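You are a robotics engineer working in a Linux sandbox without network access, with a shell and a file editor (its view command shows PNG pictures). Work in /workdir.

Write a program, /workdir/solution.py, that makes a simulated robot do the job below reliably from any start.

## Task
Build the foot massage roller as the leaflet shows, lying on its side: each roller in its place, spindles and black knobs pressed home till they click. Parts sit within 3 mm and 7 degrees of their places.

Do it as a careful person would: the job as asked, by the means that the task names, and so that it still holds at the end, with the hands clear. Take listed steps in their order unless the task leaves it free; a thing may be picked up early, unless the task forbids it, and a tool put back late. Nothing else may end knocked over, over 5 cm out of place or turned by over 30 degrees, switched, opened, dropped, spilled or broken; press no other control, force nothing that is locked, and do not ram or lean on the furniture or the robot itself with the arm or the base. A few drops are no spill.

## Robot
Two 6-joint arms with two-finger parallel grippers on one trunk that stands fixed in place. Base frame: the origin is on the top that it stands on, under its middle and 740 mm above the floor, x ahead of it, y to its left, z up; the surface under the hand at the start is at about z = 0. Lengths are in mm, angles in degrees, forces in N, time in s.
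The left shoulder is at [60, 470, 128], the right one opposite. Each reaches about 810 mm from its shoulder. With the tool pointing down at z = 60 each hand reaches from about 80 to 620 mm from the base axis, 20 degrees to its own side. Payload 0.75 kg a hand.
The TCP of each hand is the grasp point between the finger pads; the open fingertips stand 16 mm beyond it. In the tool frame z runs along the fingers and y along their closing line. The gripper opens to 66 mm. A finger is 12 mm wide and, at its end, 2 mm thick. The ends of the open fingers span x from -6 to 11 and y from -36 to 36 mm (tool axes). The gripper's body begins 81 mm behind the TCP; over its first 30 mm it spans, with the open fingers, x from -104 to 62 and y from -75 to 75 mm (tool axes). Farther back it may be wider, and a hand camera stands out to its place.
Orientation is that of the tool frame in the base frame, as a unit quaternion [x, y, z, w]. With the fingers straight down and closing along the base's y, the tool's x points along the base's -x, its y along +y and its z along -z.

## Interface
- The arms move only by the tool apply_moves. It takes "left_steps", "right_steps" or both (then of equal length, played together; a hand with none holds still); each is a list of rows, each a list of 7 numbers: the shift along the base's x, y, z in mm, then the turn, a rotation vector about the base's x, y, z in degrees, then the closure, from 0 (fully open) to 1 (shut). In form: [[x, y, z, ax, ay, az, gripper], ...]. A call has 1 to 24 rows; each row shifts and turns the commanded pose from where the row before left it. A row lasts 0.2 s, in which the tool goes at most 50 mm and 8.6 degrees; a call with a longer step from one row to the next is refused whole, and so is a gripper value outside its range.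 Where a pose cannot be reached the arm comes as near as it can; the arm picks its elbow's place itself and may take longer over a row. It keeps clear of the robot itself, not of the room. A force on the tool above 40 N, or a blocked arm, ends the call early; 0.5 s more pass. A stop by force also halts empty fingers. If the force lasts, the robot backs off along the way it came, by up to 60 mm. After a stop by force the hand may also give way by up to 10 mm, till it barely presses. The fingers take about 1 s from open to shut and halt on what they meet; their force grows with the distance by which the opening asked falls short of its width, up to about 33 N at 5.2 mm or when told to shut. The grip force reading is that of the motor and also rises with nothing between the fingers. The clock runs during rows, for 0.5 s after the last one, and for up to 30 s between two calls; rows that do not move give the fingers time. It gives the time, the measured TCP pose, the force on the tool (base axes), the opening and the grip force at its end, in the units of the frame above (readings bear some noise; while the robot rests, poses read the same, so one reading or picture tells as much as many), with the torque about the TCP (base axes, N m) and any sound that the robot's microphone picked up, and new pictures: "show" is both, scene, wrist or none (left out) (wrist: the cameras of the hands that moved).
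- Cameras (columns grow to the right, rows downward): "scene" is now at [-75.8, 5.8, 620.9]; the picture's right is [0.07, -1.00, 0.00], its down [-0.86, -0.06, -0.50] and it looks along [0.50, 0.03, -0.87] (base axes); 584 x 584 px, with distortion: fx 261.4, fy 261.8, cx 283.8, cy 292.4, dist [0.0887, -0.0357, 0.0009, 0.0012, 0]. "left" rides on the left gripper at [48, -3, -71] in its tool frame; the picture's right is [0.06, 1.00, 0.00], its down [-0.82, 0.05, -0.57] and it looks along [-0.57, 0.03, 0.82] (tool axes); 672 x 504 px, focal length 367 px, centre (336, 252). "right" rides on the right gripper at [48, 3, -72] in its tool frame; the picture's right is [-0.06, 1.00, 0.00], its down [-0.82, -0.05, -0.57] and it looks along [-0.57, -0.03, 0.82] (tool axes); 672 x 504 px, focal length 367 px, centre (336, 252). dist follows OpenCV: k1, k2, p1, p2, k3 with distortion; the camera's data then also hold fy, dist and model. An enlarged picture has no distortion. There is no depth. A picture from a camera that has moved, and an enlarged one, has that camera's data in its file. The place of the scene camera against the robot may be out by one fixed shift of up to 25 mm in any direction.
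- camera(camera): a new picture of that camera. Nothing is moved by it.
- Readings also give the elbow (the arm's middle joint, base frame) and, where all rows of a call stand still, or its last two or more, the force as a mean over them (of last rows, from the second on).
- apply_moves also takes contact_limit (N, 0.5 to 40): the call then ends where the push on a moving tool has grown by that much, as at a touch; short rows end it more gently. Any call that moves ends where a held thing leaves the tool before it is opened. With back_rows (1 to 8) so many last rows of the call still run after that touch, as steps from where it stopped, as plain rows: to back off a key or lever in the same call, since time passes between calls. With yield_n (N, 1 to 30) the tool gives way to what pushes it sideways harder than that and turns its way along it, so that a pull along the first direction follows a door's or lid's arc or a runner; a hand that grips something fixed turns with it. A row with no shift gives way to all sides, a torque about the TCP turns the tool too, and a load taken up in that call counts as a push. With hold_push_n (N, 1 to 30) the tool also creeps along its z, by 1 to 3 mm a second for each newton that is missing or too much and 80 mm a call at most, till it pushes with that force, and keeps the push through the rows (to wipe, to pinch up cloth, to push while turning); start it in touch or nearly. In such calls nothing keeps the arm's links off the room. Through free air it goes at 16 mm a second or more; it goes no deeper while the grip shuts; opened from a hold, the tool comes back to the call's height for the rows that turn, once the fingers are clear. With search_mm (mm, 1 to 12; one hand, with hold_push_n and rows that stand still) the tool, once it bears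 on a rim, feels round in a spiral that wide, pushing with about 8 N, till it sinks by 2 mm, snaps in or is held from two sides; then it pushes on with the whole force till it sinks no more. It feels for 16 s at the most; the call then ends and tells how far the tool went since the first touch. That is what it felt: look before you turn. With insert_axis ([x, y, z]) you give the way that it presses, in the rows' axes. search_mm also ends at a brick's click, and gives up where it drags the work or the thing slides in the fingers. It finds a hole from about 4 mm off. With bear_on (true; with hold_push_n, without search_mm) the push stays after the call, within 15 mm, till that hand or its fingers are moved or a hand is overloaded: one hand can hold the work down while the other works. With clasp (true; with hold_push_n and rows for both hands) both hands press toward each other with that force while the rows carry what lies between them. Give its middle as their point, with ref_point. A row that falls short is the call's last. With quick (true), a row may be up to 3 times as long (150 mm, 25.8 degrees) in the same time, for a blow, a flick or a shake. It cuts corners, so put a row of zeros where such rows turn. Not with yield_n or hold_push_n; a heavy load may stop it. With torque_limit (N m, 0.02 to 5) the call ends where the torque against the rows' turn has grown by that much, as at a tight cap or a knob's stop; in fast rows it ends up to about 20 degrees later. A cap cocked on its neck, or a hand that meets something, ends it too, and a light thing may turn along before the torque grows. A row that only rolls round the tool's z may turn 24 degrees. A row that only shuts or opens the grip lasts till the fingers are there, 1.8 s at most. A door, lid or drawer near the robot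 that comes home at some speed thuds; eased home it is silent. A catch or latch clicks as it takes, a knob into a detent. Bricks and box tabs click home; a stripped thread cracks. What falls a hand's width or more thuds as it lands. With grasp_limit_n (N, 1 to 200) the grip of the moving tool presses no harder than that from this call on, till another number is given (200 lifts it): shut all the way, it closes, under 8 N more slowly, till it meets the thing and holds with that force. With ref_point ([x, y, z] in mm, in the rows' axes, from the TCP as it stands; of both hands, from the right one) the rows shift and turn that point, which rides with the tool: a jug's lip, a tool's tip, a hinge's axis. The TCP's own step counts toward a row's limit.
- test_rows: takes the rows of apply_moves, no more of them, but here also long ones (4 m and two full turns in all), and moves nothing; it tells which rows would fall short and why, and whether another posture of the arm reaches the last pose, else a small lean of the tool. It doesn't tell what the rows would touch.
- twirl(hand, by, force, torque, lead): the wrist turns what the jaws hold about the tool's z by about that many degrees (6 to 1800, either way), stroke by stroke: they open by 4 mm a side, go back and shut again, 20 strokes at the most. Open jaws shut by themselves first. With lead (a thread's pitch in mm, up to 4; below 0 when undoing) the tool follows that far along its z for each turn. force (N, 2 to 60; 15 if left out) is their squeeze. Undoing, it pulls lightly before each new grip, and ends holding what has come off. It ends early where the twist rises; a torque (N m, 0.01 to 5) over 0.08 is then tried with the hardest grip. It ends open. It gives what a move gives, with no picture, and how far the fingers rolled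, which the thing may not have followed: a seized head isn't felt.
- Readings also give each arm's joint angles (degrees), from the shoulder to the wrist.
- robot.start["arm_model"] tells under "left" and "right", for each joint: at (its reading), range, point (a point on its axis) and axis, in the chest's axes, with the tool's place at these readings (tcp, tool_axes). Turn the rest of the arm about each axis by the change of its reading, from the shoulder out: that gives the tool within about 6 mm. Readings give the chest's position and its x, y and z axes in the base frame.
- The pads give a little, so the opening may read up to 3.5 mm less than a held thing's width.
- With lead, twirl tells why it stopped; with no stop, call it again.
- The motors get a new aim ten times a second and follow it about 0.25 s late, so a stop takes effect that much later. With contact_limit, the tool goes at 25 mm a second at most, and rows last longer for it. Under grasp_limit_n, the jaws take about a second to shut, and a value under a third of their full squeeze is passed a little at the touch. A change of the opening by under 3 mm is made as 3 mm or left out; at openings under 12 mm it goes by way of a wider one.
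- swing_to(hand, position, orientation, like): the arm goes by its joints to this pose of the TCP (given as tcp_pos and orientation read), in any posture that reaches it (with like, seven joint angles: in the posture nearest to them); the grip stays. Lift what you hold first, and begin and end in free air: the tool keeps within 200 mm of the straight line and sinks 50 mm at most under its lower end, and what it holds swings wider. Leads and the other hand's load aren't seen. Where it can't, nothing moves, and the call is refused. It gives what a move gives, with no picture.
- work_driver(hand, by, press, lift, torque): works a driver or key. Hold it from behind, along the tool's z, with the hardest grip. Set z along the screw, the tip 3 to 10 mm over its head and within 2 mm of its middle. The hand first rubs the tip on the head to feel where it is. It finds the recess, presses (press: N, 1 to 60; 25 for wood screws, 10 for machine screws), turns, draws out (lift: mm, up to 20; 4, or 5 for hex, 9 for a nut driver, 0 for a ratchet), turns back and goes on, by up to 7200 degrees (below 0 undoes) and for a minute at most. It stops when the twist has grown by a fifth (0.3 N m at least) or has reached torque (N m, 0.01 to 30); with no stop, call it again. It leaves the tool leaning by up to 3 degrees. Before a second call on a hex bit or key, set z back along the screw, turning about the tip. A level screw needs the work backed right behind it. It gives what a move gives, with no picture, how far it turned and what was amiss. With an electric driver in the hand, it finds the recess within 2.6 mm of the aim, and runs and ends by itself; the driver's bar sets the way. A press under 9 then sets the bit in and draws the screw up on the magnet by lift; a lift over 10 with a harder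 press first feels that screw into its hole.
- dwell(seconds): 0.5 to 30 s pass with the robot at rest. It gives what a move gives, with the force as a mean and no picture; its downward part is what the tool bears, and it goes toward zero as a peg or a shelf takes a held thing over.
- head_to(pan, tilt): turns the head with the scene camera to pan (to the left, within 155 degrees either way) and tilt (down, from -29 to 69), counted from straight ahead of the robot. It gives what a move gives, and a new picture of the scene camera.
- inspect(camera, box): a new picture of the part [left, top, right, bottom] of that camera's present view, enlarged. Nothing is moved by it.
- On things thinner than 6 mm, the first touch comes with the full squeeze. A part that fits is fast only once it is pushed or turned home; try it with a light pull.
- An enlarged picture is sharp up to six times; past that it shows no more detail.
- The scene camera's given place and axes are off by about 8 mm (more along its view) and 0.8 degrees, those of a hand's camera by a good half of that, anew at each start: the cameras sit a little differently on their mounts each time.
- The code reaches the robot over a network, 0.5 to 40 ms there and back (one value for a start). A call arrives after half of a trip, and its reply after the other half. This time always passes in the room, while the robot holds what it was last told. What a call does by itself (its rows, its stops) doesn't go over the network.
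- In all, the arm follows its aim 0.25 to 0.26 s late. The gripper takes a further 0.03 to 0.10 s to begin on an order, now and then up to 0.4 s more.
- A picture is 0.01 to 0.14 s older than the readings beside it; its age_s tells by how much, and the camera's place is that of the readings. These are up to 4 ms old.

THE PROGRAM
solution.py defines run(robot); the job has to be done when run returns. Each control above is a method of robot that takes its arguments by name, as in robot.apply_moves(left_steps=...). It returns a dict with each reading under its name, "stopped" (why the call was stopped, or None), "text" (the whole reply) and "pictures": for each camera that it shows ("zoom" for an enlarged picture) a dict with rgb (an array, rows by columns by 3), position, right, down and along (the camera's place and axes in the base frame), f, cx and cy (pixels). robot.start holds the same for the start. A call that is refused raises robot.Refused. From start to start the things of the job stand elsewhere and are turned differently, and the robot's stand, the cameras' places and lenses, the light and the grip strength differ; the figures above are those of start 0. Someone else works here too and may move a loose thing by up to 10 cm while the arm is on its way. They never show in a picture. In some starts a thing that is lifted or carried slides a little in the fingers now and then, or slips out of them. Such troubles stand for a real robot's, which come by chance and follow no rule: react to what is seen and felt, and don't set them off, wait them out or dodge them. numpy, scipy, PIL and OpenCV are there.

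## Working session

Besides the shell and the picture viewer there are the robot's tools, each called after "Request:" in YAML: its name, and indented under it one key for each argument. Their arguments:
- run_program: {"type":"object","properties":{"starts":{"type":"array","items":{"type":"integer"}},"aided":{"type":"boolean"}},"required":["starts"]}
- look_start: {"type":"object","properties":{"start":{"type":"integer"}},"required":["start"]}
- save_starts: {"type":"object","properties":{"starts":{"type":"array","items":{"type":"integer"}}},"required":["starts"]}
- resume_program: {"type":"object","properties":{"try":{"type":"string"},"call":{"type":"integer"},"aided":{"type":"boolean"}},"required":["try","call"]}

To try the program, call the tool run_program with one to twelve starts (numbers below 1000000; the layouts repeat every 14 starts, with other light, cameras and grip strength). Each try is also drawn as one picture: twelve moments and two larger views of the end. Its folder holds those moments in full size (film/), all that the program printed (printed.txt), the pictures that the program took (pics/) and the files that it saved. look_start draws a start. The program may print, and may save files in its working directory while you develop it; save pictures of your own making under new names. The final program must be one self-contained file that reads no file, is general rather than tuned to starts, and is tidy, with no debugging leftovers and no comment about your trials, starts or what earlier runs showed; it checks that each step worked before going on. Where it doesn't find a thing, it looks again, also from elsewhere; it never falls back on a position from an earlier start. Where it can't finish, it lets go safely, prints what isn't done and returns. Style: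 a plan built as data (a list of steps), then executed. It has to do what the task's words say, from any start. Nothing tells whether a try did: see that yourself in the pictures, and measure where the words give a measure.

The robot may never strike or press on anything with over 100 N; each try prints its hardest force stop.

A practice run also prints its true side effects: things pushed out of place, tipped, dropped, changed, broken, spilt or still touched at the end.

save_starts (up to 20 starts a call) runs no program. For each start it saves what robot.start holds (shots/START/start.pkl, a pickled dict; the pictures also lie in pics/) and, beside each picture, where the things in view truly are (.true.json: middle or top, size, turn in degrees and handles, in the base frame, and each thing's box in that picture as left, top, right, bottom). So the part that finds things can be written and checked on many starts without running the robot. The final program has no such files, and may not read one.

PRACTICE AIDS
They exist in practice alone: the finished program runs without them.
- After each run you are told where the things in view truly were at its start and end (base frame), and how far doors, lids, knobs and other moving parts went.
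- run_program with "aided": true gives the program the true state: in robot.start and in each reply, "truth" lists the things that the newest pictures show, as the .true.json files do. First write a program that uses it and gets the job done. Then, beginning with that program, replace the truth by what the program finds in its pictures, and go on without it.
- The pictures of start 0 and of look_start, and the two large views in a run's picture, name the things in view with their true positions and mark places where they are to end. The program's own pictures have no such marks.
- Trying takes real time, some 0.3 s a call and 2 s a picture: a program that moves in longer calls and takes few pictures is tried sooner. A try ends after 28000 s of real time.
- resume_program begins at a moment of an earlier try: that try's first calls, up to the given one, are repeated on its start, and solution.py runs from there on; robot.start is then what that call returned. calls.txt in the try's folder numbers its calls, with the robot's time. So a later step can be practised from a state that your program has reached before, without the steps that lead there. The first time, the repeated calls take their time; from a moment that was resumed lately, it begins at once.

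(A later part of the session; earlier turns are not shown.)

```bash
cd /workdir/dev; cat src/90_job.py
```

```text
# ---------------------------------------------------------------- the bench

class Bench:
    """The robot and what it knows of the table."""

    def __init__(self, robot, stock):
        self.arms = [Arm(robot, side) for side in ("left", "right")]
        self.scene = SceneCamera(robot)
        self.stock = Counter(stock + ["dark cheek", "rack"])
        self.things, self.leaflet, self.corners = [], np.zeros((0, 3)), None
        self.calibrated = self.room_made = False
        self.latest = None  # the pieces with the one that was last brought, whether or not it got there
        self.doubt = 0

    @property
    def assembly(self):
        return one_of(self.things, "dark cheek")

    @property
    def pieces(self):
        return self.assembly.pieces[1:] if self.assembly else []

    @pieces.setter
    def pieces(self, pieces):
        self.things = [self.assembly.with_pieces(pieces)] + self.others(self.assembly)

    @property
    def wanted(self):
        """How many things of each kind have to be on the table."""
        return self.stock - Counter([kind for kind, _ in self.pieces] + [arm.load.kind for arm in self.arms if arm.load])

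    def others(self, *things):
        return [other for other in self.things if not any(other is thing for thing in things)]

    def terrain(self, things, *skins, floor=0):
        return Terrain([self.leaflet, *skins] + [thing.skin for thing in things], floor if self.calibrated else 150)

    def survey(self):
        """Takes the hands out of the way and finds everything."""
        for arm in self.arms:
            park(arm, self.terrain(self.things))
        view = self.scene.overview()
        table, self.corners, self.leaflet = open_table(view)
        for _ in range(2):
            things = find_things(view, table.copy(), self.things, self.wanted)
            if self.pieces and not one_of(things, "dark cheek"):
                raise Setback("the dark cheek is not to be seen")
            self.things = things
            if not self.review():
                break

    def review(self):
        """Looks closely at the place of the latest piece, and tells whether the picture sets the record right.

        A spindle that leans in its hole cannot be pressed home, and counts as loose.
        """
        if not self.latest or not self.assembly or any(arm.load for arm in self.arms):
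            return False
        *earlier, (kind, place) = self.latest
        view = self.scene.close_up(Thing(kind, self.assembly.pose @ place))
        fit, believed = measure_piece(view, self.assembly.with_pieces(earlier), kind, place), len(self.pieces) > len(earlier)
        leaning = kind == "spindle" and fit.merit > 0.6 and fit.thing.pose[2, 2] < np.cos(2.5 * DEG)
        if fit.share < 0.4 or believed == (not leaning and fit.merit > (0.25 if believed else 0.65)):
            return False
        self.pieces = earlier if believed else self.latest
        self.things += [fit.thing] * bool(leaning)
        return True

    def find(self, kind):
        """The loose things of a kind. Where one is missing, the hands' cameras look for it."""
        if sum(thing.kind == kind for thing in self.things) < self.wanted[kind]:
            found = look_around(self.arms, self.terrain(self.things, floor=55), self.things, kind, self.scene.pose[:3, 3])
            self.things = self.things + [new for new in found if inset(self.corners, new.middle) > -30
                                         and not any(new.clashes_with(old) for old in self.things)]
        things = [thing for thing in self.things if thing.kind == kind]
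        if not things:
            raise Setback(f"no {kind} is to be seen")
        return things

    def calibrate(self):
        cheek, = self.find("dark cheek")
        calibration = Calibration(self.arms, self.scene, [cheek] + self.others(cheek))
        calibration.add(self.scene.overview(), calibration.things)
        calibration.run(self.leaflet)
        self.things, self.calibrated = calibration.things, True

    def leg_for(self, things, goal, later=None, clear=()):
        """The next leg that brings one of the things toward the goal.

        With later, the assembly as it will stand, the thing is only set aside. The skins in clear are kept free.
        """
        choices = Choices(self.arms, things[0].kind, self.doubt)

        def best(scenery):
            options = [(np.inf, None)]
            for thing in things if later is None else []:
                options.append(choices.direct(self.terrain(scenery(thing)), thing, goal))
            for thing in things if min(cost for cost, _ in options) > RELAY_COST + 2 else []:
                others, future = scenery(thing), [later.skin] if later else []
                spots = free_spots(thing.kind, one_of(others, "rack"), self.terrain(others, *clear), self.corners,
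                                   self.doubt)
                options.append(choices.by_relay(self.terrain(others), thing, goal, spots, self.terrain(others, *future)))
            return min(options, key=lambda option: option[0])[1]

        return best(self.others) or self.leg_to_unblock(best(self.fixtures), clear)

    def fixtures(self, moved):
        """The other things that are not to be moved aside."""
        return [thing for thing in self.others(moved) if thing.kind in ("dark cheek", "rack", "spindle")]

    def leg_to_unblock(self, leg, clear):
        """A leg that takes a loose part out of the way of that one."""
        if leg is None or len(clear) > 1:
            raise Setback("no way is found to move the part")
        load, start, end = hands_of(leg, self.terrain(self.fixtures(leg.thing)))
        room = np.vstack([room_to_take(leg.arm, leg.thing, start, leg.hold), room_to_put(leg.arm, load, end, leg.seat)])
        loose = self.others(leg.thing, *self.fixtures(leg.thing))
        blocker = max(loose, key=lambda thing: Terrain([thing.skin], -99).overlap(room, 8), default=None)
        if blocker is None:
            raise Setback("no way is found to move the part")
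        later = leg.thing.at(leg.seat.pose) if leg.thing is self.assembly else self.assembly
        return self.leg_aside(blocker, later, (*clear, room[room[:, 2] < 60] + [0, 0, 20]))

    def leg_aside(self, thing, later, clear=()):
        return self.leg_for([thing], Seat(None, shift(z=170) @ later.pose, 0), later, clear)

    def move(self, leg):
        """Takes a part and seats it; if that fails, once more after a new look at the table."""
        arm, seat, others = leg.arm, leg.seat, self.others(leg.thing)
        try:
            take(arm, self.terrain(others), leg, others)
        except Gone:
            self.things = others if self.doubt else self.things
            raise
        self.things = others
        try:
            self.place(arm, seat)
        except Setback:
            if not (arm.load and seat.host):
                raise
            self.survey()
            self.place(arm, seat._replace(host=self.find(seat.host.kind)[0]))

    def place(self, arm, seat):
        kind, joins = arm.load.kind, seat.host and seat.host is self.assembly
        if joins:
            self.latest = self.pieces + [(kind, seat.place)]
        for each in self.arms:
            each.clicks = 0
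        put(arm, self.terrain(self.things), seat, self.others(seat.host))
        if joins:
            self.pieces = self.latest
        else:
            self.things = self.things + [Thing(kind, seat.pose)]

    def push_clear(self, things):
        """Pushes one of the things, which no hand can get round, into the open."""
        terrain = self.terrain(self.things)
        for thing in things:
            stroke = thing.middle[2] < 30 and way_to_shove(self.arms, terrain, self.terrain(self.others(thing)), thing)
            if stroke:
                return shove(terrain, *stroke)

    def empty_hands(self):
        """Sets aside whatever a hand still holds."""
        for arm in filter(lambda arm: arm.load, self.arms):
            terrain = self.terrain(self.things)
            spots = free_spots(arm.load.kind, one_of(self.things, "rack"), terrain, self.corners)
            with contextlib.suppress(Setback):
                if spots:
                    self.place(arm, min(spots, key=lambda seat: way_to_put(arm, terrain, arm.load, seat)[0]))
            if arm.load:
                set_down(arm, terrain)
            self.survey()

    def withdraw(self):
        """Leaves the hands empty and clear of the work."""
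        for arm in self.arms:
            terrain = self.terrain(self.things)
            with contextlib.suppress(Setback):
                park(arm, terrain)
            if arm.load:
                with contextlib.suppress(Setback):
                    set_down(arm, terrain)
                    park(arm, terrain)


# ---------------------------------------------------------------- the steps

BEST_SITE = np.array([235, 0])  # for the dark cheek, well within reach of both hands


class Calibrate:
    name = "finding the parts"

    def done(self, bench):
        return bench.calibrated

    def attempt(self, bench):
        bench.calibrate()


class MakeRoom:
    """Lays the dark cheek where the hands can work on it, and moves the parts that it would shut in."""
    name = "laying out the parts"

    def done(self, bench):
        return bench.room_made

    def attempt(self, bench):
        bench.find("dark cheek")
        leg = self.leg_to_site(bench) or self.leg_to_open_place(bench)
        if leg:
            bench.move(leg)
        bench.room_made = not leg

    def leg_to_site(self, bench):
        cheek, lid = bench.assembly, last_mount("pale cheek")
        built, choices = lid.stage(cheek), Choices(bench.arms, lid.kind)
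        if min(choices.own_costs + choices.putting(bench.terrain([built]), lid.seat(built))) < 3:
            return None
        choices, fixed = Choices(bench.arms, cheek.kind, bench.doubt), bench.terrain(bench.fixtures(cheek))
        loose = [bench.terrain([thing]) for thing in bench.others(cheek, *bench.fixtures(cheek))]
        taking = choices.taking(fixed, cheek.pose)
        sites = [Seat(None, shift(*BEST_SITE + [x, y]) @ turn("z", np.sign(cheek.pose[1, 0]) * 90 + yaw), 0)
                 for x, y, yaw in grid(span(-30, 60, 15), span(-60, 60, 30), (-15, 0, 15))]

        def cost(site):
            footprint = carry(site.pose, cheek.shape.skin[::23]) * [1, 1, 0]
            in_the_way = sum(terrain.overlap(footprint, 16) > 1 for terrain in loose)
            return 2 * in_the_way + np.linalg.norm(site.pose[:2, 3] - BEST_SITE) / 20 + taking.min()

        _, best = cheapest(list(map(cost, sites)), lambda k: min(taking + choices.putting(fixed, sites[k])) - taking.min())
        return bench.leg_for([cheek], sites[best], clear=(cheek.at(sites[best].pose).skin,))

    def leg_to_open_place(self, bench):
        cheek, racks = bench.assembly, [thing for thing in bench.things if thing.kind == "rack"]
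        for thing in bench.others(cheek, *bench.fixtures(cheek)):
            step, choices = last_mount(thing.kind), Choices(bench.arms, thing.kind)
            built = step.stage(cheek)

            def cost(stage, pose):
                return choices.direct(bench.terrain([stage] + racks), thing.at(pose), step.seat(stage))[0]

            if cost(built, thing.pose) > min(cost(cheek, thing.pose) + 2.5, RELAY_COST + 2):
                leg = bench.leg_aside(thing, built)
                if leg.thing is not thing or cost(built, leg.seat.pose) < cost(built, thing.pose) - 1:
                    return leg
        return None


class Mount:
    """Brings a part to its place on the dark cheek; entry is how far above that place it meets its guide."""

    def __init__(self, kind, name, place, entry):
        self.kind, self.name, self.place, self.entry = kind, name, place, entry

    def stage(self, cheek):
        """The assembly as it stands before this step."""
        return cheek.with_pieces([(step.kind, step.place) for step in MOUNTS[:MOUNTS.index(self)]])

    def seat(self, assembly):
        return Seat(assembly, self.place, self.entry)

    def done(self, bench):
        return len(bench.pieces) > MOUNTS.index(self)

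    def attempt(self, bench):
        seat, parts = self.seat(bench.find("dark cheek")[0]), bench.find(self.kind)
        astray = [part for part in parts if np.linalg.norm(part.pose[:3, 3] - seat.pose[:3, 3]) < 15]
        fallen = [part for part in parts if not part.upright and bench.doubt < 6]  # before the work shuts them in
        parts = astray or fallen or parts
        try:
            leg = bench.leg_for(parts, seat)
        except Setback:
            bench.push_clear(parts)
            raise
        bench.move(leg)


def last_mount(kind):
    return [step for step in MOUNTS if step.kind == kind][-1]


class Press:
    """Presses the part that was just mounted down by its travel, unless it has clicked already."""

    def __init__(self, mount, travel):
        self.mount, self.name, self.home = mount, f"pressing home {mount.name}", shift(z=-travel) @ mount.place

    def done(self, bench):
        return self.mount.done(bench) and np.allclose(bench.pieces[MOUNTS.index(self.mount)][1], self.home)

    def attempt(self, bench):
        if not any(arm.clicks for arm in bench.arms):
            press(bench.arms, bench.terrain(bench.things), bench.assembly, bench.others(bench.assembly))
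        bench.pieces, bench.latest = bench.pieces[:-1] + [(self.mount.kind, self.home)], None


# The rollers on each spindle, from the dark cheek up, as the leaflet shows them.
STACKS = [["ball", "ribbed", "ball"], ["ribbed", "studded", "ribbed"], ["spool", "spool"], ["studded", "ball", "studded"]]
SPINDLE_TOP, SNAP_TRAVEL = 148, 1.5


def build_plan():
    plan, floor = [Calibrate(), MakeRoom()], SHAPES["dark cheek"].height
    for number, (x, y) in reversed(list(enumerate(HOLES, 1))):
        foot = SPINDLE_TOP - SHAPES["spindle"].height + SNAP_TRAVEL
        plan.append(Mount("spindle", f"spindle {number}", shift(x, y, foot), floor - foot))
        plan.append(Press(plan[-1], SNAP_TRAVEL))
    for layer, (number, (x, y)) in itertools.product(range(3), enumerate(HOLES, 1)):
        stack = [f"{look} roller" for look in STACKS[number - 1]]
        if layer < len(stack):
            z = floor + sum(SHAPES[kind].height for kind in stack[:layer])
            plan.append(Mount(stack[layer], f"the {stack[layer]} of layer {layer + 1} on spindle {number}",
                              shift(x, y, z), SPINDLE_TOP - z))
    z = floor + sum(SHAPES[f"{look} roller"].height for look in STACKS[0])
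    plan.append(Mount("pale cheek", "the pale cheek", shift(z=z), SPINDLE_TOP - z))
    z += SHAPES["pale cheek"].height + SNAP_TRAVEL
    for number, (x, y) in enumerate(HOLES, 1):
        plan.append(Mount("knob", f"knob {number}", shift(x, y, z), SPINDLE_TOP - z))
        plan.append(Press(plan[-1], SNAP_TRAVEL))
    return plan


PLAN = build_plan()
MOUNTS = [step for step in PLAN if isinstance(step, Mount)]
MOST_SETBACKS, MOST_ATTEMPTS = 12, 24  # at one step


def carry_out(bench, refusal):
    """Looks at the table and goes on with the first step that is not done, till none is left or one will not work."""
    step, setbacks, attempts = PLAN[0], Counter(), Counter()
    while setbacks[step] < MOST_SETBACKS and attempts[step] < MOST_ATTEMPTS:
        try:
            bench.survey()
            bench.empty_hands()
            step = next((step for step in PLAN if not step.done(bench)), None)
            if step is None:
                return
            attempts[step] += 1
            bench.doubt = setbacks[step]
            step.attempt(bench)
        except (Setback, refusal) as setback:
            print(f"{step.name}: {setback}")
            setbacks[step] += 1


def run(robot):
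    bench = Bench(robot, [step.kind for step in MOUNTS])
    carry_out(bench, robot.Refused)
    bench.withdraw()
    left = [step.name for step in PLAN if not step.done(bench)]
    print("Not done: " + "; ".join(left) if left else "The foot massage roller is built.")
```

```bash
cd /workdir/dev; cat src/70_planning.py src/80_handling.py
```

```text
# ---------------------------------------------------------------- choosing how to move a part

Grip = namedtuple("Grip", "height depth width opening")  # depth: how far the fingers reach past that height
GRIPS = {
    "dark cheek": Grip(10, 4, 43, 66), "pale cheek": Grip(9, 4, 43, 66),
    "spindle": Grip(102, 6, 10, 26), "knob": Grip(9, 4, 24, 38),
    "ball roller": Grip(18, 6, 37, 51), "ribbed roller": Grip(18, 6, 34, 48),
    "studded roller": Grip(18, 6, 34, 48), "spool roller": Grip(27, 4, 32, 48)}
PLAY = 9  # how much wider than a part the fingers open to leave it
STAND_OFF = 70  # how far from a part the hand stops to look at it
TIP_IN_VIEW = 26  # how far a held part may stand out sideways with its tip in the picture
RELAY_COST, LYING_COST = 6, 4  # of setting a part down on its way, and of leaving it on its side there

Leg = namedtuple("Leg", "arm thing grasp hold seat")  # grasp: the hand on the part before the fingers shut; hold: after


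class Seat(namedtuple("Seat", "host place entry")):
    """A place for a part, on a host or on the table, and how far above it the part meets its guide."""

    @property
    def pose(self):
        return self.host.pose @ self.place if self.host else self.place


@functools.lru_cache(None)
def holds(kind):
    """Poses of the hand on a part, in the part's frame, each with its cost."""
    grip, options = GRIPS[kind], []
    if isinstance(SHAPES[kind], Board):
        ways = [(x, 2.3, heading, grip.depth) for x in (0, 25, -25, 48, -48) for heading in (0, 180)]
    else:
        ways = [(0, 0, 0, depth) for depth in ([grip.depth, 1.5] if kind == "spindle" else [grip.depth])]
    tilts = [-50, -35, -20, 0, 10, 20, 30, 40, 48, 55, 61]
    tilts += [75, 90, -90] * isinstance(SHAPES[kind], Turned) + [105, 125, 145, 165] * (kind == "knob")
    for (x, y, heading, depth), tilt in itertools.product(ways, tilts):
        height = min(grip.height, max(45, TIP_IN_VIEW / np.sin(max(tilt, 1) * DEG)))
        hold = shift(x, y, height) @ pointing(heading, tilt) @ shift(z=depth)
        if not SHAPES[kind].contains(carry(shift(z=-3) @ hold, hand_skin(grip.opening))).any():
            options.append((hold, abs(x) / 20 + 2 * (depth < grip.depth) + 2.5 * (tilt < 0)))
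    return options


def stances(thing, hold, skews=(0,)):
    """Poses that are as good as the part's own for a hand that holds it so, and their costs.

    A board that is taken askew turns straight as the fingers shut.
    """
    if isinstance(thing.shape, Board):
        pivot = shift(*carry(hold, [0, 0, -9]))
        return np.array([thing.pose @ pivot @ turn("z", skew) @ inverse(pivot) for skew in skews]), np.abs(skews) / 5
    if abs(thing.pose[2, 2]) > 0.9:
        poses = [thing.pose @ turn("z", spin) for spin in range(0, 360, 10)]
    else:
        ends = [thing.pose] + [thing.pose @ shift(z=thing.shape.height) @ turn("y", 180)] * (thing.kind != "knob")
        closing = np.arctan2(hold[1, 1], hold[0, 1])
        poses = [pose @ turn("z", (np.arctan2(pose[2, 1], pose[2, 0]) - closing) / DEG + side)
                 for pose in ends for side in (90, -90)]
    return np.array(poses), np.zeros(len(poses))


def awkwardness(arm, hands, rise, back=0):
    """The cost of working in these poses, and of rising or backing off from them."""
    lean = np.arccos(np.clip(-hands[:, 2, 2], -1, 1)) / DEG
    strains = arm.strain(hands), arm.strain(shift(z=rise) @ hands, 1), arm.strain(hands @ shift(z=-back), 1)
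    return np.where(lean < 66, (lean / 50) ** 2 + np.dot([0.6, 0.2, 0.2], strains), np.inf)


def room_for(arm, hand, gap):
    """Points on the hand and forearm, lowered the more, the farther they are from the fingertips."""
    skin = hand_skin(gap)
    points = carry(hand, skin) - np.outer(np.linalg.norm(skin[:, ::2], axis=1), [0, 0, 0.04])
    return np.vstack([points, arm.forearm_skin(hand)])


def room_to_take(arm, thing, hand, hold):
    points = room_for(arm, hand, GRIPS[thing.kind].opening)
    points = [points - back * hand[:3, 2] for back in span(0, STAND_OFF, 24)]
    if isinstance(thing.shape, Board):
        points.append(thing.at(shift(z=3) @ hand @ inverse(hold)).skin[::9])
    return np.vstack(points)


def room_to_put(arm, load, hand, seat):
    points = room_for(arm, hand, GRIPS[load.kind].width + PLAY)
    return points if seat.host else np.vstack([points, carry(shift(z=3) @ hand, load.skin[::9])])


def tightness(terrain, points):
    return next((cost for margin, cost in ((16, 0), (8, 0.8), (4, 3)) if terrain.overlap(points, margin) < -0.3), np.inf)


def cheapest(costs, extra):
    """The least of costs[k] + extra(k), and its k; extra is slow and never below zero."""
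    best = np.inf, 0
    for k in np.argsort(costs):
        if costs[k] >= best[0]:
            break
        best = min(best, (costs[k] + extra(k), k))
    return best


def snags(thing, hand):
    """Whether the open fingers would land on a board as they come in."""
    if not isinstance(thing.shape, Board):
        return False
    fingers = hand_skin(GRIPS[thing.kind].opening - 7)
    swept = fingers[fingers[:, 2] > -30] - np.multiply.outer(span(0, 30, 5), [[0, 0, 1]])
    return thing.shape.contains(carry(inverse(thing.pose) @ shift(z=-2) @ hand, swept)).any()


def way_to_take(arm, terrain, thing, hold):
    """The cost of taking the part by that hold, and the pose of the hand for it."""
    poses, costs = stances(thing, hold, (0, 5, -5, 10, -10, 15, -15, 20, -20))
    hands = poses @ hold
    cost, k = cheapest(costs + awkwardness(arm, hands, 65, STAND_OFF),
                       lambda k: np.inf if snags(thing, hands[k])
                       else tightness(terrain, room_to_take(arm, thing, hands[k], hold)))
    return cost, hands[k]


def way_to_put(arm, terrain, load, seat):
    """The cost of seating a load, the pose of the hand for it, and how far short of it the hand has to let go.

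    Only a roller may be let go short; it slides down its spindle by itself.
    """
    hold = inverse(load.pose)
    hands = stances(load.at(seat.pose), hold)[0] @ hold
    slides = np.zeros(len(hands))

    def extra(k):
        points = room_to_put(arm, load, hands[k], seat)
        if not (seat.host and isinstance(load.shape, Roller)):
            return tightness(terrain, points)
        slides[k] = max(0, terrain.overlap(points, 8) + 2)
        return slides[k] / 25 + max(0, slides[k] - 50) / 8 if slides[k] < seat.entry - 22 else np.inf

    cost, k = cheapest(awkwardness(arm, hands, seat.entry + 30), extra)
    return cost, hands[k], slides[k]


def hands_of(leg, terrain):
    """The load of a leg, and the poses of the hand at its start and at its end."""
    load = leg.thing.at(inverse(leg.hold))
    return load, leg.thing.pose @ leg.grasp, way_to_put(leg.arm, terrain, load, leg.seat)[1]


def passable(leg, terrain):
    """Whether the arm finds a way from its berth to the part, on to its seat, and back."""
    load, start, end = hands_of(leg, terrain)
    arm, above = leg.arm, shift(z=leg.seat.entry + 20) @ end
    trips = (arm.berth, start @ shift(z=-STAND_OFF), None), (start, above, load), (above, arm.berth, None)
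    return all(route(arm, terrain, a, b, moving_skin(GRIPS[load.kind].width, held)) is not None for a, b, held in trips)


class Choices:
    """The costs of moving one kind of part, for every arm and hold. Doubt shuffles near choices."""

    def __init__(self, arms, kind, doubt=0):
        self.kind, self.ways = kind, [(arm, hold) for arm in arms for hold, _ in holds(kind)]
        self.own_costs = np.tile([cost for _, cost in holds(kind)], len(arms))
        self.own_costs = self.own_costs + min(doubt, 3) * np.random.default_rng(doubt).random(len(self.ways))

    def taking(self, terrain, pose):
        return self.own_costs + [way_to_take(arm, terrain, Thing(self.kind, pose), hold)[0] for arm, hold in self.ways]

    def putting(self, terrain, seat):
        return np.array([way_to_put(arm, terrain, Thing(self.kind, inverse(hold)), seat)[0] for arm, hold in self.ways])

    def first_passable(self, terrain, thing, seats, costs):
        """The cost and the leg of the cheapest move that can be made; costs has a row for each seat."""
        for index in np.argsort(costs, axis=None)[:40]:
            row, way = np.unravel_index(index, costs.shape)
            if np.isfinite(costs[row, way]):
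                arm, hold = self.ways[way]
                leg = Leg(arm, thing, inverse(thing.pose) @ way_to_take(arm, terrain, thing, hold)[1], hold, seats[row])
                if passable(leg, terrain):
                    return costs[row, way], leg
        return np.inf, None

    def direct(self, terrain, thing, goal):
        costs = self.taking(terrain, thing.pose) + self.putting(terrain, goal)
        return self.first_passable(terrain, thing, [goal], costs[None])

    def by_relay(self, terrain, thing, goal, spots, later):
        """The first leg of a move by way of one or two of the spots; later is the terrain for the legs after it."""
        first = self.taking(terrain, thing.pose)
        if not spots or np.isinf(first).all():
            return np.inf, None
        taking = np.array([self.taking(later, spot.pose) for spot in spots])
        putting = np.array([self.putting(terrain, spot) + LYING_COST * (spot.pose[2, 2] < 0.9) for spot in spots])
        to_go = (taking + self.putting(later, goal)).min(1)
        to_go = np.minimum(to_go, RELAY_COST + (taking[:, None] + putting + to_go[:, None]).min((1, 2)))
        return self.first_passable(terrain, thing, spots, first + putting + to_go[:, None] + RELAY_COST)


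def free_spots(kind, rack, terrain, corners, seed=0):
    """Seats where a part of that kind may be set aside, some in each strip of the table."""
    random, spots = np.random.default_rng(seed), []

    def somewhere(y):
        rests = ways_to_rest(kind, random.uniform((130, y - 95), (380, y + 95)), random.uniform(0, 360))
        return rests[1] if kind in SMALL_PARTS and kind != "spindle" and random.random() < 0.3 else rests[0]

    def free(pose):
        return inset(corners, pose[:3, 3]) > 110 and terrain.overlap(carry(pose, SHAPES[kind].skin[::23]) * [1, 1, 0], 22) < 1

    if kind == "spindle" and rack:
        spots = [Seat(rack, slot, SHAPES["rack"].height - slot[2, 3]) for slot in RACK_SLOTS
                 if terrain.overlap(carry(rack.pose @ slot, [[0, 0, 50]]), 4) < 0]
    for y in (-285, -95, 95, 285):
        poses = filter(free, (somewhere(y) for _ in range(2000)))
        spots += [Seat(None, pose, 0) for pose in itertools.islice(poses, 9)]
    return spots


def hands_at(arm, terrain, point, most=150):
    """Some poses, turned any way, in which the shut fingers can be at the point."""
    turns = np.random.default_rng().uniform(0, (360, 62, 360), (12000, 3))
    hands = shift(*point) @ np.array([pointing(heading, tilt) @ turn("z", roll) for heading, tilt, roll in turns])
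    reached = hands[np.isfinite(awkwardness(arm, hands, 65))]
    clear = (hand for hand in reached if terrain.overlap(room_for(arm, hand, 0), 4) < 0)
    return np.array(list(itertools.islice(clear, most))).reshape(-1, 4, 4)


def way_to_shove(arms, terrain, bare, thing):
    """An arm, and the start and end of a stroke of its shut fingers that pushes the part into the open, if any.

    bare is the terrain without the part.
    """
    choices, costs, strokes = Choices(arms, thing.kind), [], []
    hands = {arm: hands_at(arm, bare, [*thing.middle[:2], max(7, 0.75 * thing.middle[2])]) for arm in arms}
    core = (0.7 * thing.skin[::9] + 0.3 * thing.middle) * [1, 1, 0]
    for bearing, length in grid(range(0, 360, 15), (40, 80, 130)):
        way = turn("z", bearing)[:3, 0]
        if bare.overlap(np.vstack([core + gone * way for gone in span(10, length, 10)]), 0) > 1:
            continue
        outlook = min(choices.taking(bare, shift(*length * way) @ thing.pose).min() + length / 80, 18 - length / 40)
        rear = ((thing.skin - thing.middle) @ way).min()
        for arm, lead in itertools.product(arms, (10, 18)):
            starts, ends = shift(*(rear - lead) * way) @ hands[arm], shift(*(rear + length) * way) @ hands[arm]
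            costs += list(outlook + np.maximum(awkwardness(arm, starts, 65), awkwardness(arm, ends, 65)))
            strokes += [(arm, start, end) for start, end in zip(starts, ends)]

    def extra(k):
        arm, start, end = strokes[k]
        cost = tightness(terrain, room_for(arm, start, 0))
        for share in (1, 0.75, 0.5, 0.25) if np.isfinite(cost) else ():
            cost = max(cost, tightness(bare, room_for(arm, start + share * (end - start), 0)))
        return cost

    cost, k = cheapest(costs, extra)
    return strokes[k] if np.isfinite(cost) else None


# ---------------------------------------------------------------- taking, seating and pressing

GOOD_FIT = 0.55
TOUCH = 26  # N, the push at which a way that should be free is given up


def spot(arm, thing, others):
    """Where the hand's camera sees a thing that should be about where it was."""
    racked = thing.kind == "spindle" and thing.upright  # it may lean, and has the colour of the rack behind it
    lean = 1.5 if racked else 0.4
    yaw = 2 if isinstance(thing.shape, Board) else 0.1 if abs(thing.pose[2, 2]) > 0.9 else 5
    fit = track(arm.look(), thing, np.diag(sigmas([3, 3, 1.2], [lean, lean, yaw])), others, 2)
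    return fit.thing if fit.merit > GOOD_FIT or (racked and fit.edges > 0.45) else None


def take(arm, terrain, leg, others):
    """Takes a part up, if the hand's camera finds it where it should be."""
    thing, grip = leg.thing, GRIPS[leg.thing.kind]
    arm.grip(grip.opening)
    travel(arm, terrain, thing.pose @ leg.grasp @ shift(z=-STAND_OFF))
    for back in (32, 3):
        thing = spot(arm, thing, others)
        if thing is None or np.linalg.norm(thing.middle - leg.thing.middle) > 12:
            raise Gone(leg.thing)
        goal = thing.pose @ leg.grasp
        arm.line(goal @ shift(z=-back), 12, contact_limit=TOUCH)
        arm.settle(goal @ shift(z=-back), sigmas(2, 1.5))
    arm.settle(goal, sigmas(0.8, 1))
    if np.any(abs(arm.miss(goal)) > sigmas(3, 3)):
        raise Setback(f"the fingers do not get round the {thing.kind}")
    arm.grip(0)
    if not 0.65 * grip.width < arm.gap < grip.width + 4:
        arm.grip(grip.opening)
        raise Setback(f"the fingers missed the {thing.kind}")
    arm.load = thing.at(inverse(leg.hold))


def fit_held_spindle(view, expected, axis, spread, others):
    """The fit of a spindle in the fingers. Little but its far end tells how it has swung about that axis."""
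    lengthwise = np.r_[expected.pose[:3, 2], 0, 0, 0]
    spread = spread - 0.7 * np.outer(lengthwise, lengthwise @ spread)
    rough = track(view, expected, spread, others, 3, 2.5).thing
    near, far = sorted([0, rough.shape.height], key=lambda z: np.linalg.norm(carry(rough.pose, [0, 0, z]) - view.eye))

    def rated(swing):
        guess = rough.at(screw(np.r_[0, 0, 0, axis * swing * DEG], carry(rough.pose, [0, 0, near])) @ rough.pose)
        fit = fit_edges(view, guess, guess, spread, others)
        middle, tip = view.project(carry(fit.thing.pose, [rough.shape.middle, [0, 0, far]]))
        ahead = unit(tip - middle)
        end = tip + ahead * ((view.project(fit.thing.skin[::7]) - tip) @ ahead).max()
        inside, outside = sample(view.mask("pale", 1), end + np.outer([-5, 4], ahead), 0.3)
        slid = abs((fit.thing.middle - expected.middle) @ lengthwise[:3])
        return fit.edges + 0.4 * (inside - outside) - 0.012 * slid, fit

    return max(map(rated, span(-5, 5, 0.5)), key=lambda rating: rating[0])[1]


def measure_load(arm, view, others):
    """Finds how the part sits in the fingers, in which it may have slid or swung."""
    hand, load = arm.hand, arm.load.at(arm.hand @ arm.load.pose)
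    give = np.kron(np.eye(2), hand[:3, :3]) @ np.diag(sigmas([3, 1, 3], [1, 4, 1]))
    spread = about(give, carry(hand, [0, 0, -5]), load.middle)
    if load.kind == "spindle":
        fit = fit_held_spindle(view, load, hand[:3, 1], spread, others)
    else:
        fit = track(view, load, spread, others, 3)
    if fit.merit < 0.5:
        raise Setback(f"the {load.kind} is not to be made out in the fingers")
    arm.load = fit.thing.at(inverse(hand) @ fit.thing.pose)
    return fit.thing


def measure_piece(view, host, kind, place):
    """The fit of a part that should be in its place on the host. Till it is pressed home, a spindle may lean."""
    piece, lean, widening = Thing(kind, host.pose @ place), *((3, 3) if kind == "spindle" else (0.4, 1))
    spread = about(np.diag(sigmas([1.2, 1.2, 0.8], [lean, lean, 0.3])), carry(piece.pose, [0, 0, 7]), piece.middle)
    return track(view, piece, spread, [host], 3, widening)


def measure_host(view, host, others):
    """Where the hand's camera sees the thing that is worked on."""
    fit = track(view, host, np.diag(sigmas([2.5, 2.5, 1.2], [0.3, 0.3, 0.8])), others, 2)
    if (fit.merit < 0.42 and fit.match < 0.7) or np.linalg.norm(fit.thing.middle - host.middle) > 12:
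        raise Setback(f"the {host.kind} is not where it was")
    return fit.thing


def viewpoint(arm, terrain, hand, host, marks):
    """A pose near that one from which the hand's camera sees the marks past the fingers and their load."""
    lens, skin = arm.lens(), moving_skin(arm.gap, arm.load)
    targets = np.vstack([mark + [0, 0, 1] + ring(8, 0, 5)[0] for mark in marks])

    def cost(offset):
        pose = shift(*offset) @ hand
        if arm.leeway(pose) < -1 or terrain.overlap(carry(pose, skin), 12) > -6:
            return np.inf
        lens.pose = pose @ arm.camera_on_hand
        solids = host.solids + (arm.load.at(pose @ arm.load.pose).solids if arm.load else [])
        seen = lens.shows(targets) & ~rays_blocked(lens.eye, targets, solids)
        return np.linalg.norm(offset) / 150 - seen.mean()

    return shift(*min(grid(span(-48, 48, 12), span(-48, 48, 12), [0, 25]), key=cost)) @ hand


def aligned(hand, load, pose):
    """The pose nearest to the hand's in which its load is in that pose."""
    if isinstance(load.shape, Board):
        return pose @ inverse(load.pose)
    axes = inverse(pose) @ hand @ load.pose
    if axes[2, 2] < 0:
        pose = pose @ shift(z=load.shape.height) @ turn("y", 180)
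        axes = inverse(pose) @ hand @ load.pose
    return pose @ turn("z", np.arctan2(axes[1, 0] - axes[0, 1], axes[0, 0] + axes[1, 1]) / DEG) @ inverse(load.pose)


def enter(arm, goal, entry, doubt):
    """Feeds the load into or onto its guide; tells whether it went.

    Where it lands on the rim, it is lifted and aimed anew, nearer to the camera or farther off by that doubt.
    """
    tip = arm.load.pose[:3, 3]
    tolerance = sigmas([0.45, 0.45, 0.9], [0.7, 0.7, 0.3 if isinstance(arm.load.shape, Board) else 4])
    ahead = unit((carry(goal, tip) - carry(goal, arm.camera_on_hand[:3, 3])) * [1, 1, 0])

    def depth():
        return arm.miss(mouth, tip)[2]

    arm.line(shift(z=entry + 10) @ goal)
    for offset in (0, 0, doubt, -doubt):
        arc, mouth = arm.shoulder_arc(tip), shift(*offset * ahead) @ shift(z=entry) @ goal
        arm.settle(shift(*2 * arc / arc[2]) @ mouth, tolerance, tip)
        for _ in range(2):
            if depth() < 1:
                arm.dip(tip, 5.5 - depth())
        for _ in range(3):
            if 0.6 < depth() < 3.5:
                arm.nudge(shift(z=-7) @ mouth, tip, tolerance, free=False)
        if depth() >= 3.5:
            return True
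        for _ in range(3):
            if depth() > -1:
                arm.dip(tip, -3.5)
    return False


def lower(arm, goal):
    """Lowers the load straight down; tells how far short of the goal it stays."""
    tip = arm.load.pose[:3, 3]
    while (left := -arm.miss(goal, tip)[2]) > 8:
        arm.line(shift(z=max(left - 35, 3)) @ goal, 8, contact_limit=TOUCH)
        if -arm.miss(goal, tip)[2] > left - 2:
            return left
    arm.settle(goal, sigmas(1, 1.5), tip, 3)
    return -arm.miss(goal, tip)[2]


def bottom_out(arm, goal):
    """Feels for the floor of a spindle's hole, which may lie past the goal, and leaves the spindle upright on it."""
    tip = arm.load.pose[:3, 3]
    for _ in range(4):
        past = arm.miss(goal, tip)[2]
        arm.line(shift(z=-past - 4) @ goal)
        if arm.miss(goal, tip)[2] < past + 2.5:
            break
    arm.relax()
    arm.settle(shift(z=-arm.miss(goal, tip)[2]) @ goal, sigmas(1.5, [0.7, 0.7, 4]), tip, 4)


def release(arm):
    arm.relax()
    arm.load, width = None, GRIPS[arm.load.kind].width
    arm.grip(width + PLAY)
    arm.line(shift(z=20) @ arm.hand, 7)


def set_down(arm, terrain):
    """Lowers the load onto whatever is below it, and lets go."""
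    clearance = -terrain.overlap(carry(arm.hand, moving_skin(arm.gap, arm.load)), 4)
    with contextlib.suppress(Setback):
        arm.line(shift(z=-max(clearance - 2, 0)) @ arm.hand, 8, contact_limit=TOUCH)
    if arm.load:
        release(arm)


def insert(arm, seat, hand, slide, others, doubt):
    """Brings the load into its seat on the host, as far as the hand can go with it; tells whether that worked."""
    if not enter(arm, aligned(hand, arm.load, seat.pose), seat.entry, doubt):
        return False
    sunk = arm.load.kind == "spindle"  # its tip is out of sight now
    if not sunk:
        measure_load(arm, arm.look(), others + [seat.host])
    goal = aligned(hand, arm.load, seat.pose)
    off = -arm.miss(goal, arm.load.pose[:3, 3])[:3]
    if np.linalg.norm(off[:2]) > 3 + doubt or off[2] > seat.entry - 1.5:
        return False
    goal = shift(*off[:2], slide) @ goal
    short = lower(arm, goal)
    if sunk:
        bottom_out(arm, goal)
    return arm.clicks or short < max(3, seat.entry - slide - 20)


def put(arm, terrain, seat, others):
    """Seats the load and lets go of it."""
    for doubt in (1, 2, 3, 1, 2):
        cost, hand, slide = way_to_put(arm, terrain, arm.load, seat)
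        if np.isinf(cost):
            raise Setback(f"the {arm.load.kind} cannot be seated as it is held")
        above, host = shift(z=seat.entry + 16) @ hand, seat.host
        mouths = carry(shift(z=seat.entry) @ seat.pose, arm.load.shape.marks * [1, 1, 0])
        travel(arm, terrain, viewpoint(arm, terrain, above, host, mouths) if host else shift(z=10) @ above)
        view = arm.look()
        load = measure_load(arm, view, others + [host] * bool(host))
        if host:
            seat = seat._replace(host=measure_host(view, host, others + [load]))
        goal = aligned(hand, arm.load, seat.pose)
        if np.any(abs(twist_between(hand, goal)[3:]) > 5 * DEG):
            continue
        if insert(arm, seat, hand, slide, others, doubt) if host else lower(arm, goal) < 8:
            release(arm)
            return
        arm.line(shift(z=arm.miss(above)[2]) @ arm.hand, 8)
    raise Setback(f"the {arm.load.kind} does not go into its place")


def shove(terrain, arm, start, end):
    """Pushes a part along the table, slowly, with the shut fingers."""
    arm.grip(0)
    travel(arm, terrain, shift(z=45) @ start)
    arm.settle(shift(z=45) @ start, sigmas(2, 2))
    arm.line(shift(z=4) @ start, 12, contact_limit=TOUCH)
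    arm.settle(start, sigmas(1.5, 2))
    arm.line(end, 8, contact_limit=TOUCH)
    arm.line(shift(z=60) @ end, 12)


def way_to_press(arm, terrain, top):
    """The cost of pressing on that point with the lowest edge of the shut fingers, the hand's pose, and the edge."""
    options = list(itertools.product(range(0, 360, 10), (0, 8, 16, 24, 32, 40, 48)))
    edges = np.array([[4.8 * (tilt > 0), 0, 0] for _, tilt in options])
    hands = np.array([shift(*top) @ pointing(*option) @ shift(*-edge) for option, edge in zip(options, edges)])
    cost, k = cheapest(awkwardness(arm, hands, 40) + 0.3 * (edges[:, 0] > 0),
                       lambda k: tightness(terrain, room_for(arm, shift(z=4) @ hands[k], 0)))
    return cost, hands[k], edges[k]


def press(arms, terrain, assembly, others):
    """Presses the assembly's newest piece down till it clicks."""
    _, *earlier, (kind, place) = assembly.pieces
    top = carry(assembly.pose @ place, [0, 0, SHAPES[kind].height])
    (cost, hand, edge), arm = min(((way_to_press(arm, terrain, top), arm) for arm in arms), key=lambda way: way[0][0])
    if np.isinf(cost):
        raise Setback("no hand can get there to press")
    arm.grip(0)
    travel(arm, terrain, viewpoint(arm, terrain, shift(z=25) @ hand, assembly, [top]))
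    view = arm.look()
    host = measure_host(view, assembly.with_pieces(earlier), others + [Thing(kind, assembly.pose @ place)])
    fit = measure_piece(view, host, kind, place)
    if fit.merit < 0.42:
        raise Setback(f"the {kind} is not in its place")
    hand = shift(*(carry(fit.thing.pose, [0, 0, SHAPES[kind].height]) - top)) @ hand
    tolerance = sigmas([0.5, 0.5, 1], [1.5, 1.5, 5])
    arm.line(shift(z=10) @ hand)
    arm.settle(shift(z=3) @ hand, tolerance, edge)
    arm.nudge(shift(z=-1) @ hand, edge, tolerance)
    arm.bear_down(edge)
    arm.line(shift(z=20) @ hand)
```

```bash
cd /workdir/dev; cat exp/drop.py; cat exp/trace.py | head -120
```

```text
_DROP=dict(armed=False,rnd=None,p=0.25,count=0)
def _arm_drop(r,arm,*a):
    if _DROP['rnd'] is None: _DROP['rnd']=np.random.default_rng(int(abs(arm.errors[0])*1e7))
    _DROP['armed']=_DROP['rnd'].random()<_DROP['p'] and arm.load.kind!='dark cheek' and _DROP['count']<6
    _DROP['rows']=int(_DROP['rnd'].integers(4,22))
_wrap('take',after=_arm_drop)
def _disarm(*a,**k): _DROP['armed']=False
_wrap('measure_load',before=_disarm)
_ga=Tap.__getattr__
def _getattr(s,name):
    f=_ga(s,name)
    if name!='apply_moves': return f
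    def g(**k):
        if not _DROP['armed']: return f(**k)
        key=[x for x in k if x.endswith('_steps')][0];rows=k[key]
        if len(rows)-1<=_DROP['rows']:
            _DROP['rows']-=len(rows);_DROP['rows']=max(_DROP['rows'],0);return f(**k)
        n=_DROP['rows'];rows=[list(r) for r in rows[:n+3]]
        for r in rows[n:]: r[6]=0.0
        _DROP['armed']=False;_DROP['count']+=1
        r=f(**{key:rows});log('  DROP at',r[key[:-6]+'_tcp_pos']);f(**{key:[[0,0,0,0,0,0,0.0]]*4})
        r=dict(f(**{key:[[0,0,0,0,0,0,1.0]]*3}));r['stopped']='dropped';return r
    return g
Tap.__getattr__=_getattr


import resource,pickle,time,base64,traceback,sys
np.set_printoptions(precision=1,suppress=True,linewidth=220)
_G=globals();NAME={id(v):k for k,v in SHAPES.items()}
def plain(t): return t and (t.kind,t.pose,t.pieces)
def unplain(p): return p and Thing(p[0],p[1],p[2])
class Tap:
    def __init__(s,robot,n=0):
        s.r,s.n,s.t,s.start,s.Refused,s.calls,s.last=robot,n,0,robot.start,robot.Refused,[],robot.start
    def __getattr__(s,name):
        def f(**k):
            r=getattr(s.r,name)(**k);s.n+=1;s.t=r.get('time_s',s.t)
            s.calls.append((s.n,name,k,{a:b for a,b in r.items() if a not in('pictures',)}))
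            if r.get('heard') or r.get('stopped'): log('   !',r.get('heard'),r.get('stopped'))
            return r
        return f
def log(*a):
    print(f"{TAP.n:4d} {TAP.t:5.0f}",*a,file=OUT,flush=True)
FITS=[]
def _wrap(name,before=None,after=None,owner=None):
    f=getattr(owner,name) if owner else _G[name]
    def g(*a,**k):
        if before: before(*a,**k)
        r=f(*a,**k)
        if after: after(r,*a,**k)
        return r
    if owner: setattr(owner,name,g)
    else: _G[name]=g
def tw(a,b):
    d=twist_between(a.pose@shift(*a.shape.middle),b.pose@shift(*b.shape.middle));return f"{d[:3]}{d[3:]/DEG}"
_track=track
def track(view,thing,spread,others=(),searches=1,widening=1):
    r=_track(view,thing,spread,others,searches,widening);who=sys._getframe(1).f_code.co_name
    who=who.replace('fit_held_spindle','measure_load')
    if who in('spot','measure_load','measure_host','measure_piece'):
        log(f"    {who} {thing.kind} e{r.edges:.2f} c{r.colour:.2f} s{r.share:.2f} d{tw(thing,r.thing)}")
        FITS.append(dict(n=TAP.n,who=who,pose=view.pose,f=view.focal,centre=view.centre,hidden=np.packbits(view.hidden>0),thing=plain(thing),fit=plain(r.thing),spread=spread,others=[plain(o) for o in others],score=r[1:]))
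    return r
def _leg(b,leg):
    H=leg.thing.pose@leg.grasp
    log(f"  move {leg.thing.kind} {leg.thing.middle}{'' if leg.thing.upright else ' LYING'} {leg.arm.side} tilt{np.arctan2(-leg.hold[2,0],-leg.hold[2,2])/DEG:.0f} J{leg.arm.solve(H)/DEG} -> {leg.seat.host and leg.seat.host.kind} {leg.seat.pose[:3,3]}")
_wrap('move',_leg,owner=Bench)
def _ml(r,arm,view,others):
    if r.kind=='spindle':
        f=FITS[-1];log(f"      swing {tw(unplain(f['fit']),r)} tip {r.pose[:3,3]}");FITS.append({**f,'fit':plain(r),'score':(2,2,1,0)})
_wrap('measure_load',after=_ml)
_wrap('take',after=lambda r,arm,*a:log(f"   took gap {arm.gap}"))
_wrap('enter',after=lambda r,arm,goal,entry,d:log(f"   enter {r} miss{arm.miss(shift(z=entry)@goal,arm.load.pose[:3,3])/sigmas(1,1)} F{arm.push}"))
_wrap('lower',after=lambda r,arm,goal:log(f"   lowered miss{arm.miss(goal,arm.load.pose[:3,3])/sigmas(1,1)} F{arm.push} J{arm.angles/DEG}"))
_wrap('bottom_out',after=lambda r,arm,goal:log(f"   bottomed miss{arm.miss(goal,arm.load.pose[:3,3])/sigmas(1,1)} F{arm.push}"))
_wrap('settle',after=lambda r,arm,goal,tol,point=(0,0,0),tries=14:log(f"     settled{arm.miss(goal,point)/sigmas(1,1)} F{arm.push}"),owner=Arm)
_wrap('dip',after=lambda r,arm,p,d:log(f"     dip {d:.1f} {carry(arm.hand,p)} F{arm.push}"),owner=Arm)
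_wrap('nudge',after=lambda r,arm,g,p,t,free=True:free or log(f"     wiggle {carry(arm.hand,p)} F{arm.push}"),owner=Arm)
_wrap('bear_down',before=lambda arm,*a,**k:log(f"   bear_down {arm.side} {arm.hand[:3,3]} J{arm.angles/DEG} F{arm.push}"),owner=Arm)
def _state(b):
    nop=lambda p:{k:(v if k!='rgb' else v.shape) for k,v in p.items()}
    return dict(arms=[{**{k:v for k,v in a.__dict__.items() if k not in('robot','picture','load')},'picture':nop(a.picture),'load':plain(a.load)} for a in b.arms],
      scene=dict(error=b.scene.error,given=b.scene.given,whole=nop(b.scene.whole)),things=[plain(t) for t in b.things],
      rest={k:v for k,v in b.__dict__.items() if k not in('arms','scene','things','leaflet')},n=TAP.n)
def _restore(S,robot):
    b=Bench.__new__(Bench);b.arms=[];pic=lambda p:{**p,'rgb':np.zeros(p['rgb'],np.uint8)}
    for d in S['arms']:
        a=Arm.__new__(Arm);a.__dict__.update(d);a.robot=robot;a.picture=pic(d['picture']);a.load=unplain(d['load']);b.arms.append(a)
    b.scene=SceneCamera.__new__(SceneCamera);b.scene.__dict__.update(S['scene']);b.scene.whole=pic(S['scene']['whole']);b.scene.robot=robot
    b.__dict__.update(S['rest']);b.things=[unplain(p) for p in S['things']];b.leaflet=np.zeros((0,3))
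    return b
STATES=[];STOP=None;RESUME=None
class Halt(Exception): pass
def _attempt(step,b):
    STATES.append(_state(b));log(f"STEP {step.name} (cpu {time.process_time():.0f} mem {resource.getrusage(0).ru_maxrss//1024})")
    if STOP and STOP(step,b): raise Halt()
for C in {type(s) for s in PLAN}: _wrap('attempt',_attempt,owner=C)
def _surveyed(r,b):
    have=Counter(t.kind for t in b.things);log(f"  survey {len(b.things)} missing {dict(b.wanted-have)} lying {[t.kind for t in b.things if not t.upright]} cheek {b.assembly and b.assembly.pose[:3,3]} pieces {len(b.pieces)}")
_wrap('survey',after=_surveyed,owner=Bench)
_wrap('look_around',after=lambda r,*a:log(f"  look_around {a[3]} {[(t.middle,t.upright) for t in r]}"))
_wrap('shove',before=lambda t,arm,a,b:log(f'  SHOVE {arm.side} {a[:3,3]} {b[:3,3]} z{a[:3,2]}'))
_wrap('set_down',before=lambda arm,t:log('  SET_DOWN'))
_wrap('review',after=lambda r,b:r and log('  REVIEW changed',len(b.pieces)),owner=Bench)
_init=Setback.__init__
def _sb(s,*a):
    Exception.__init__(s,*a);log('  SETBACK',*a)
Setback.__init__=_sb
_run=run
def run(robot):
    global TAP,OUT
    OUT=open('trace.txt','w');S=RESUME and pickle.loads(base64.b64decode(RESUME));TAP=Tap(robot,S['n'] if S else 0)
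    try:
        if S:
            b=_restore(S,TAP);carry_out(b,robot.Refused);b.withdraw();print([s.name for s in PLAN if not s.done(b)])
        else: _run(TAP)
    except Halt: print('halted')
    except Exception: print(traceback.format_exc());log(traceback.format_exc())
    finally: pickle.dump(dict(calls=TAP.calls,fits=FITS,states=STATES),open('log.pkl','wb'))
```

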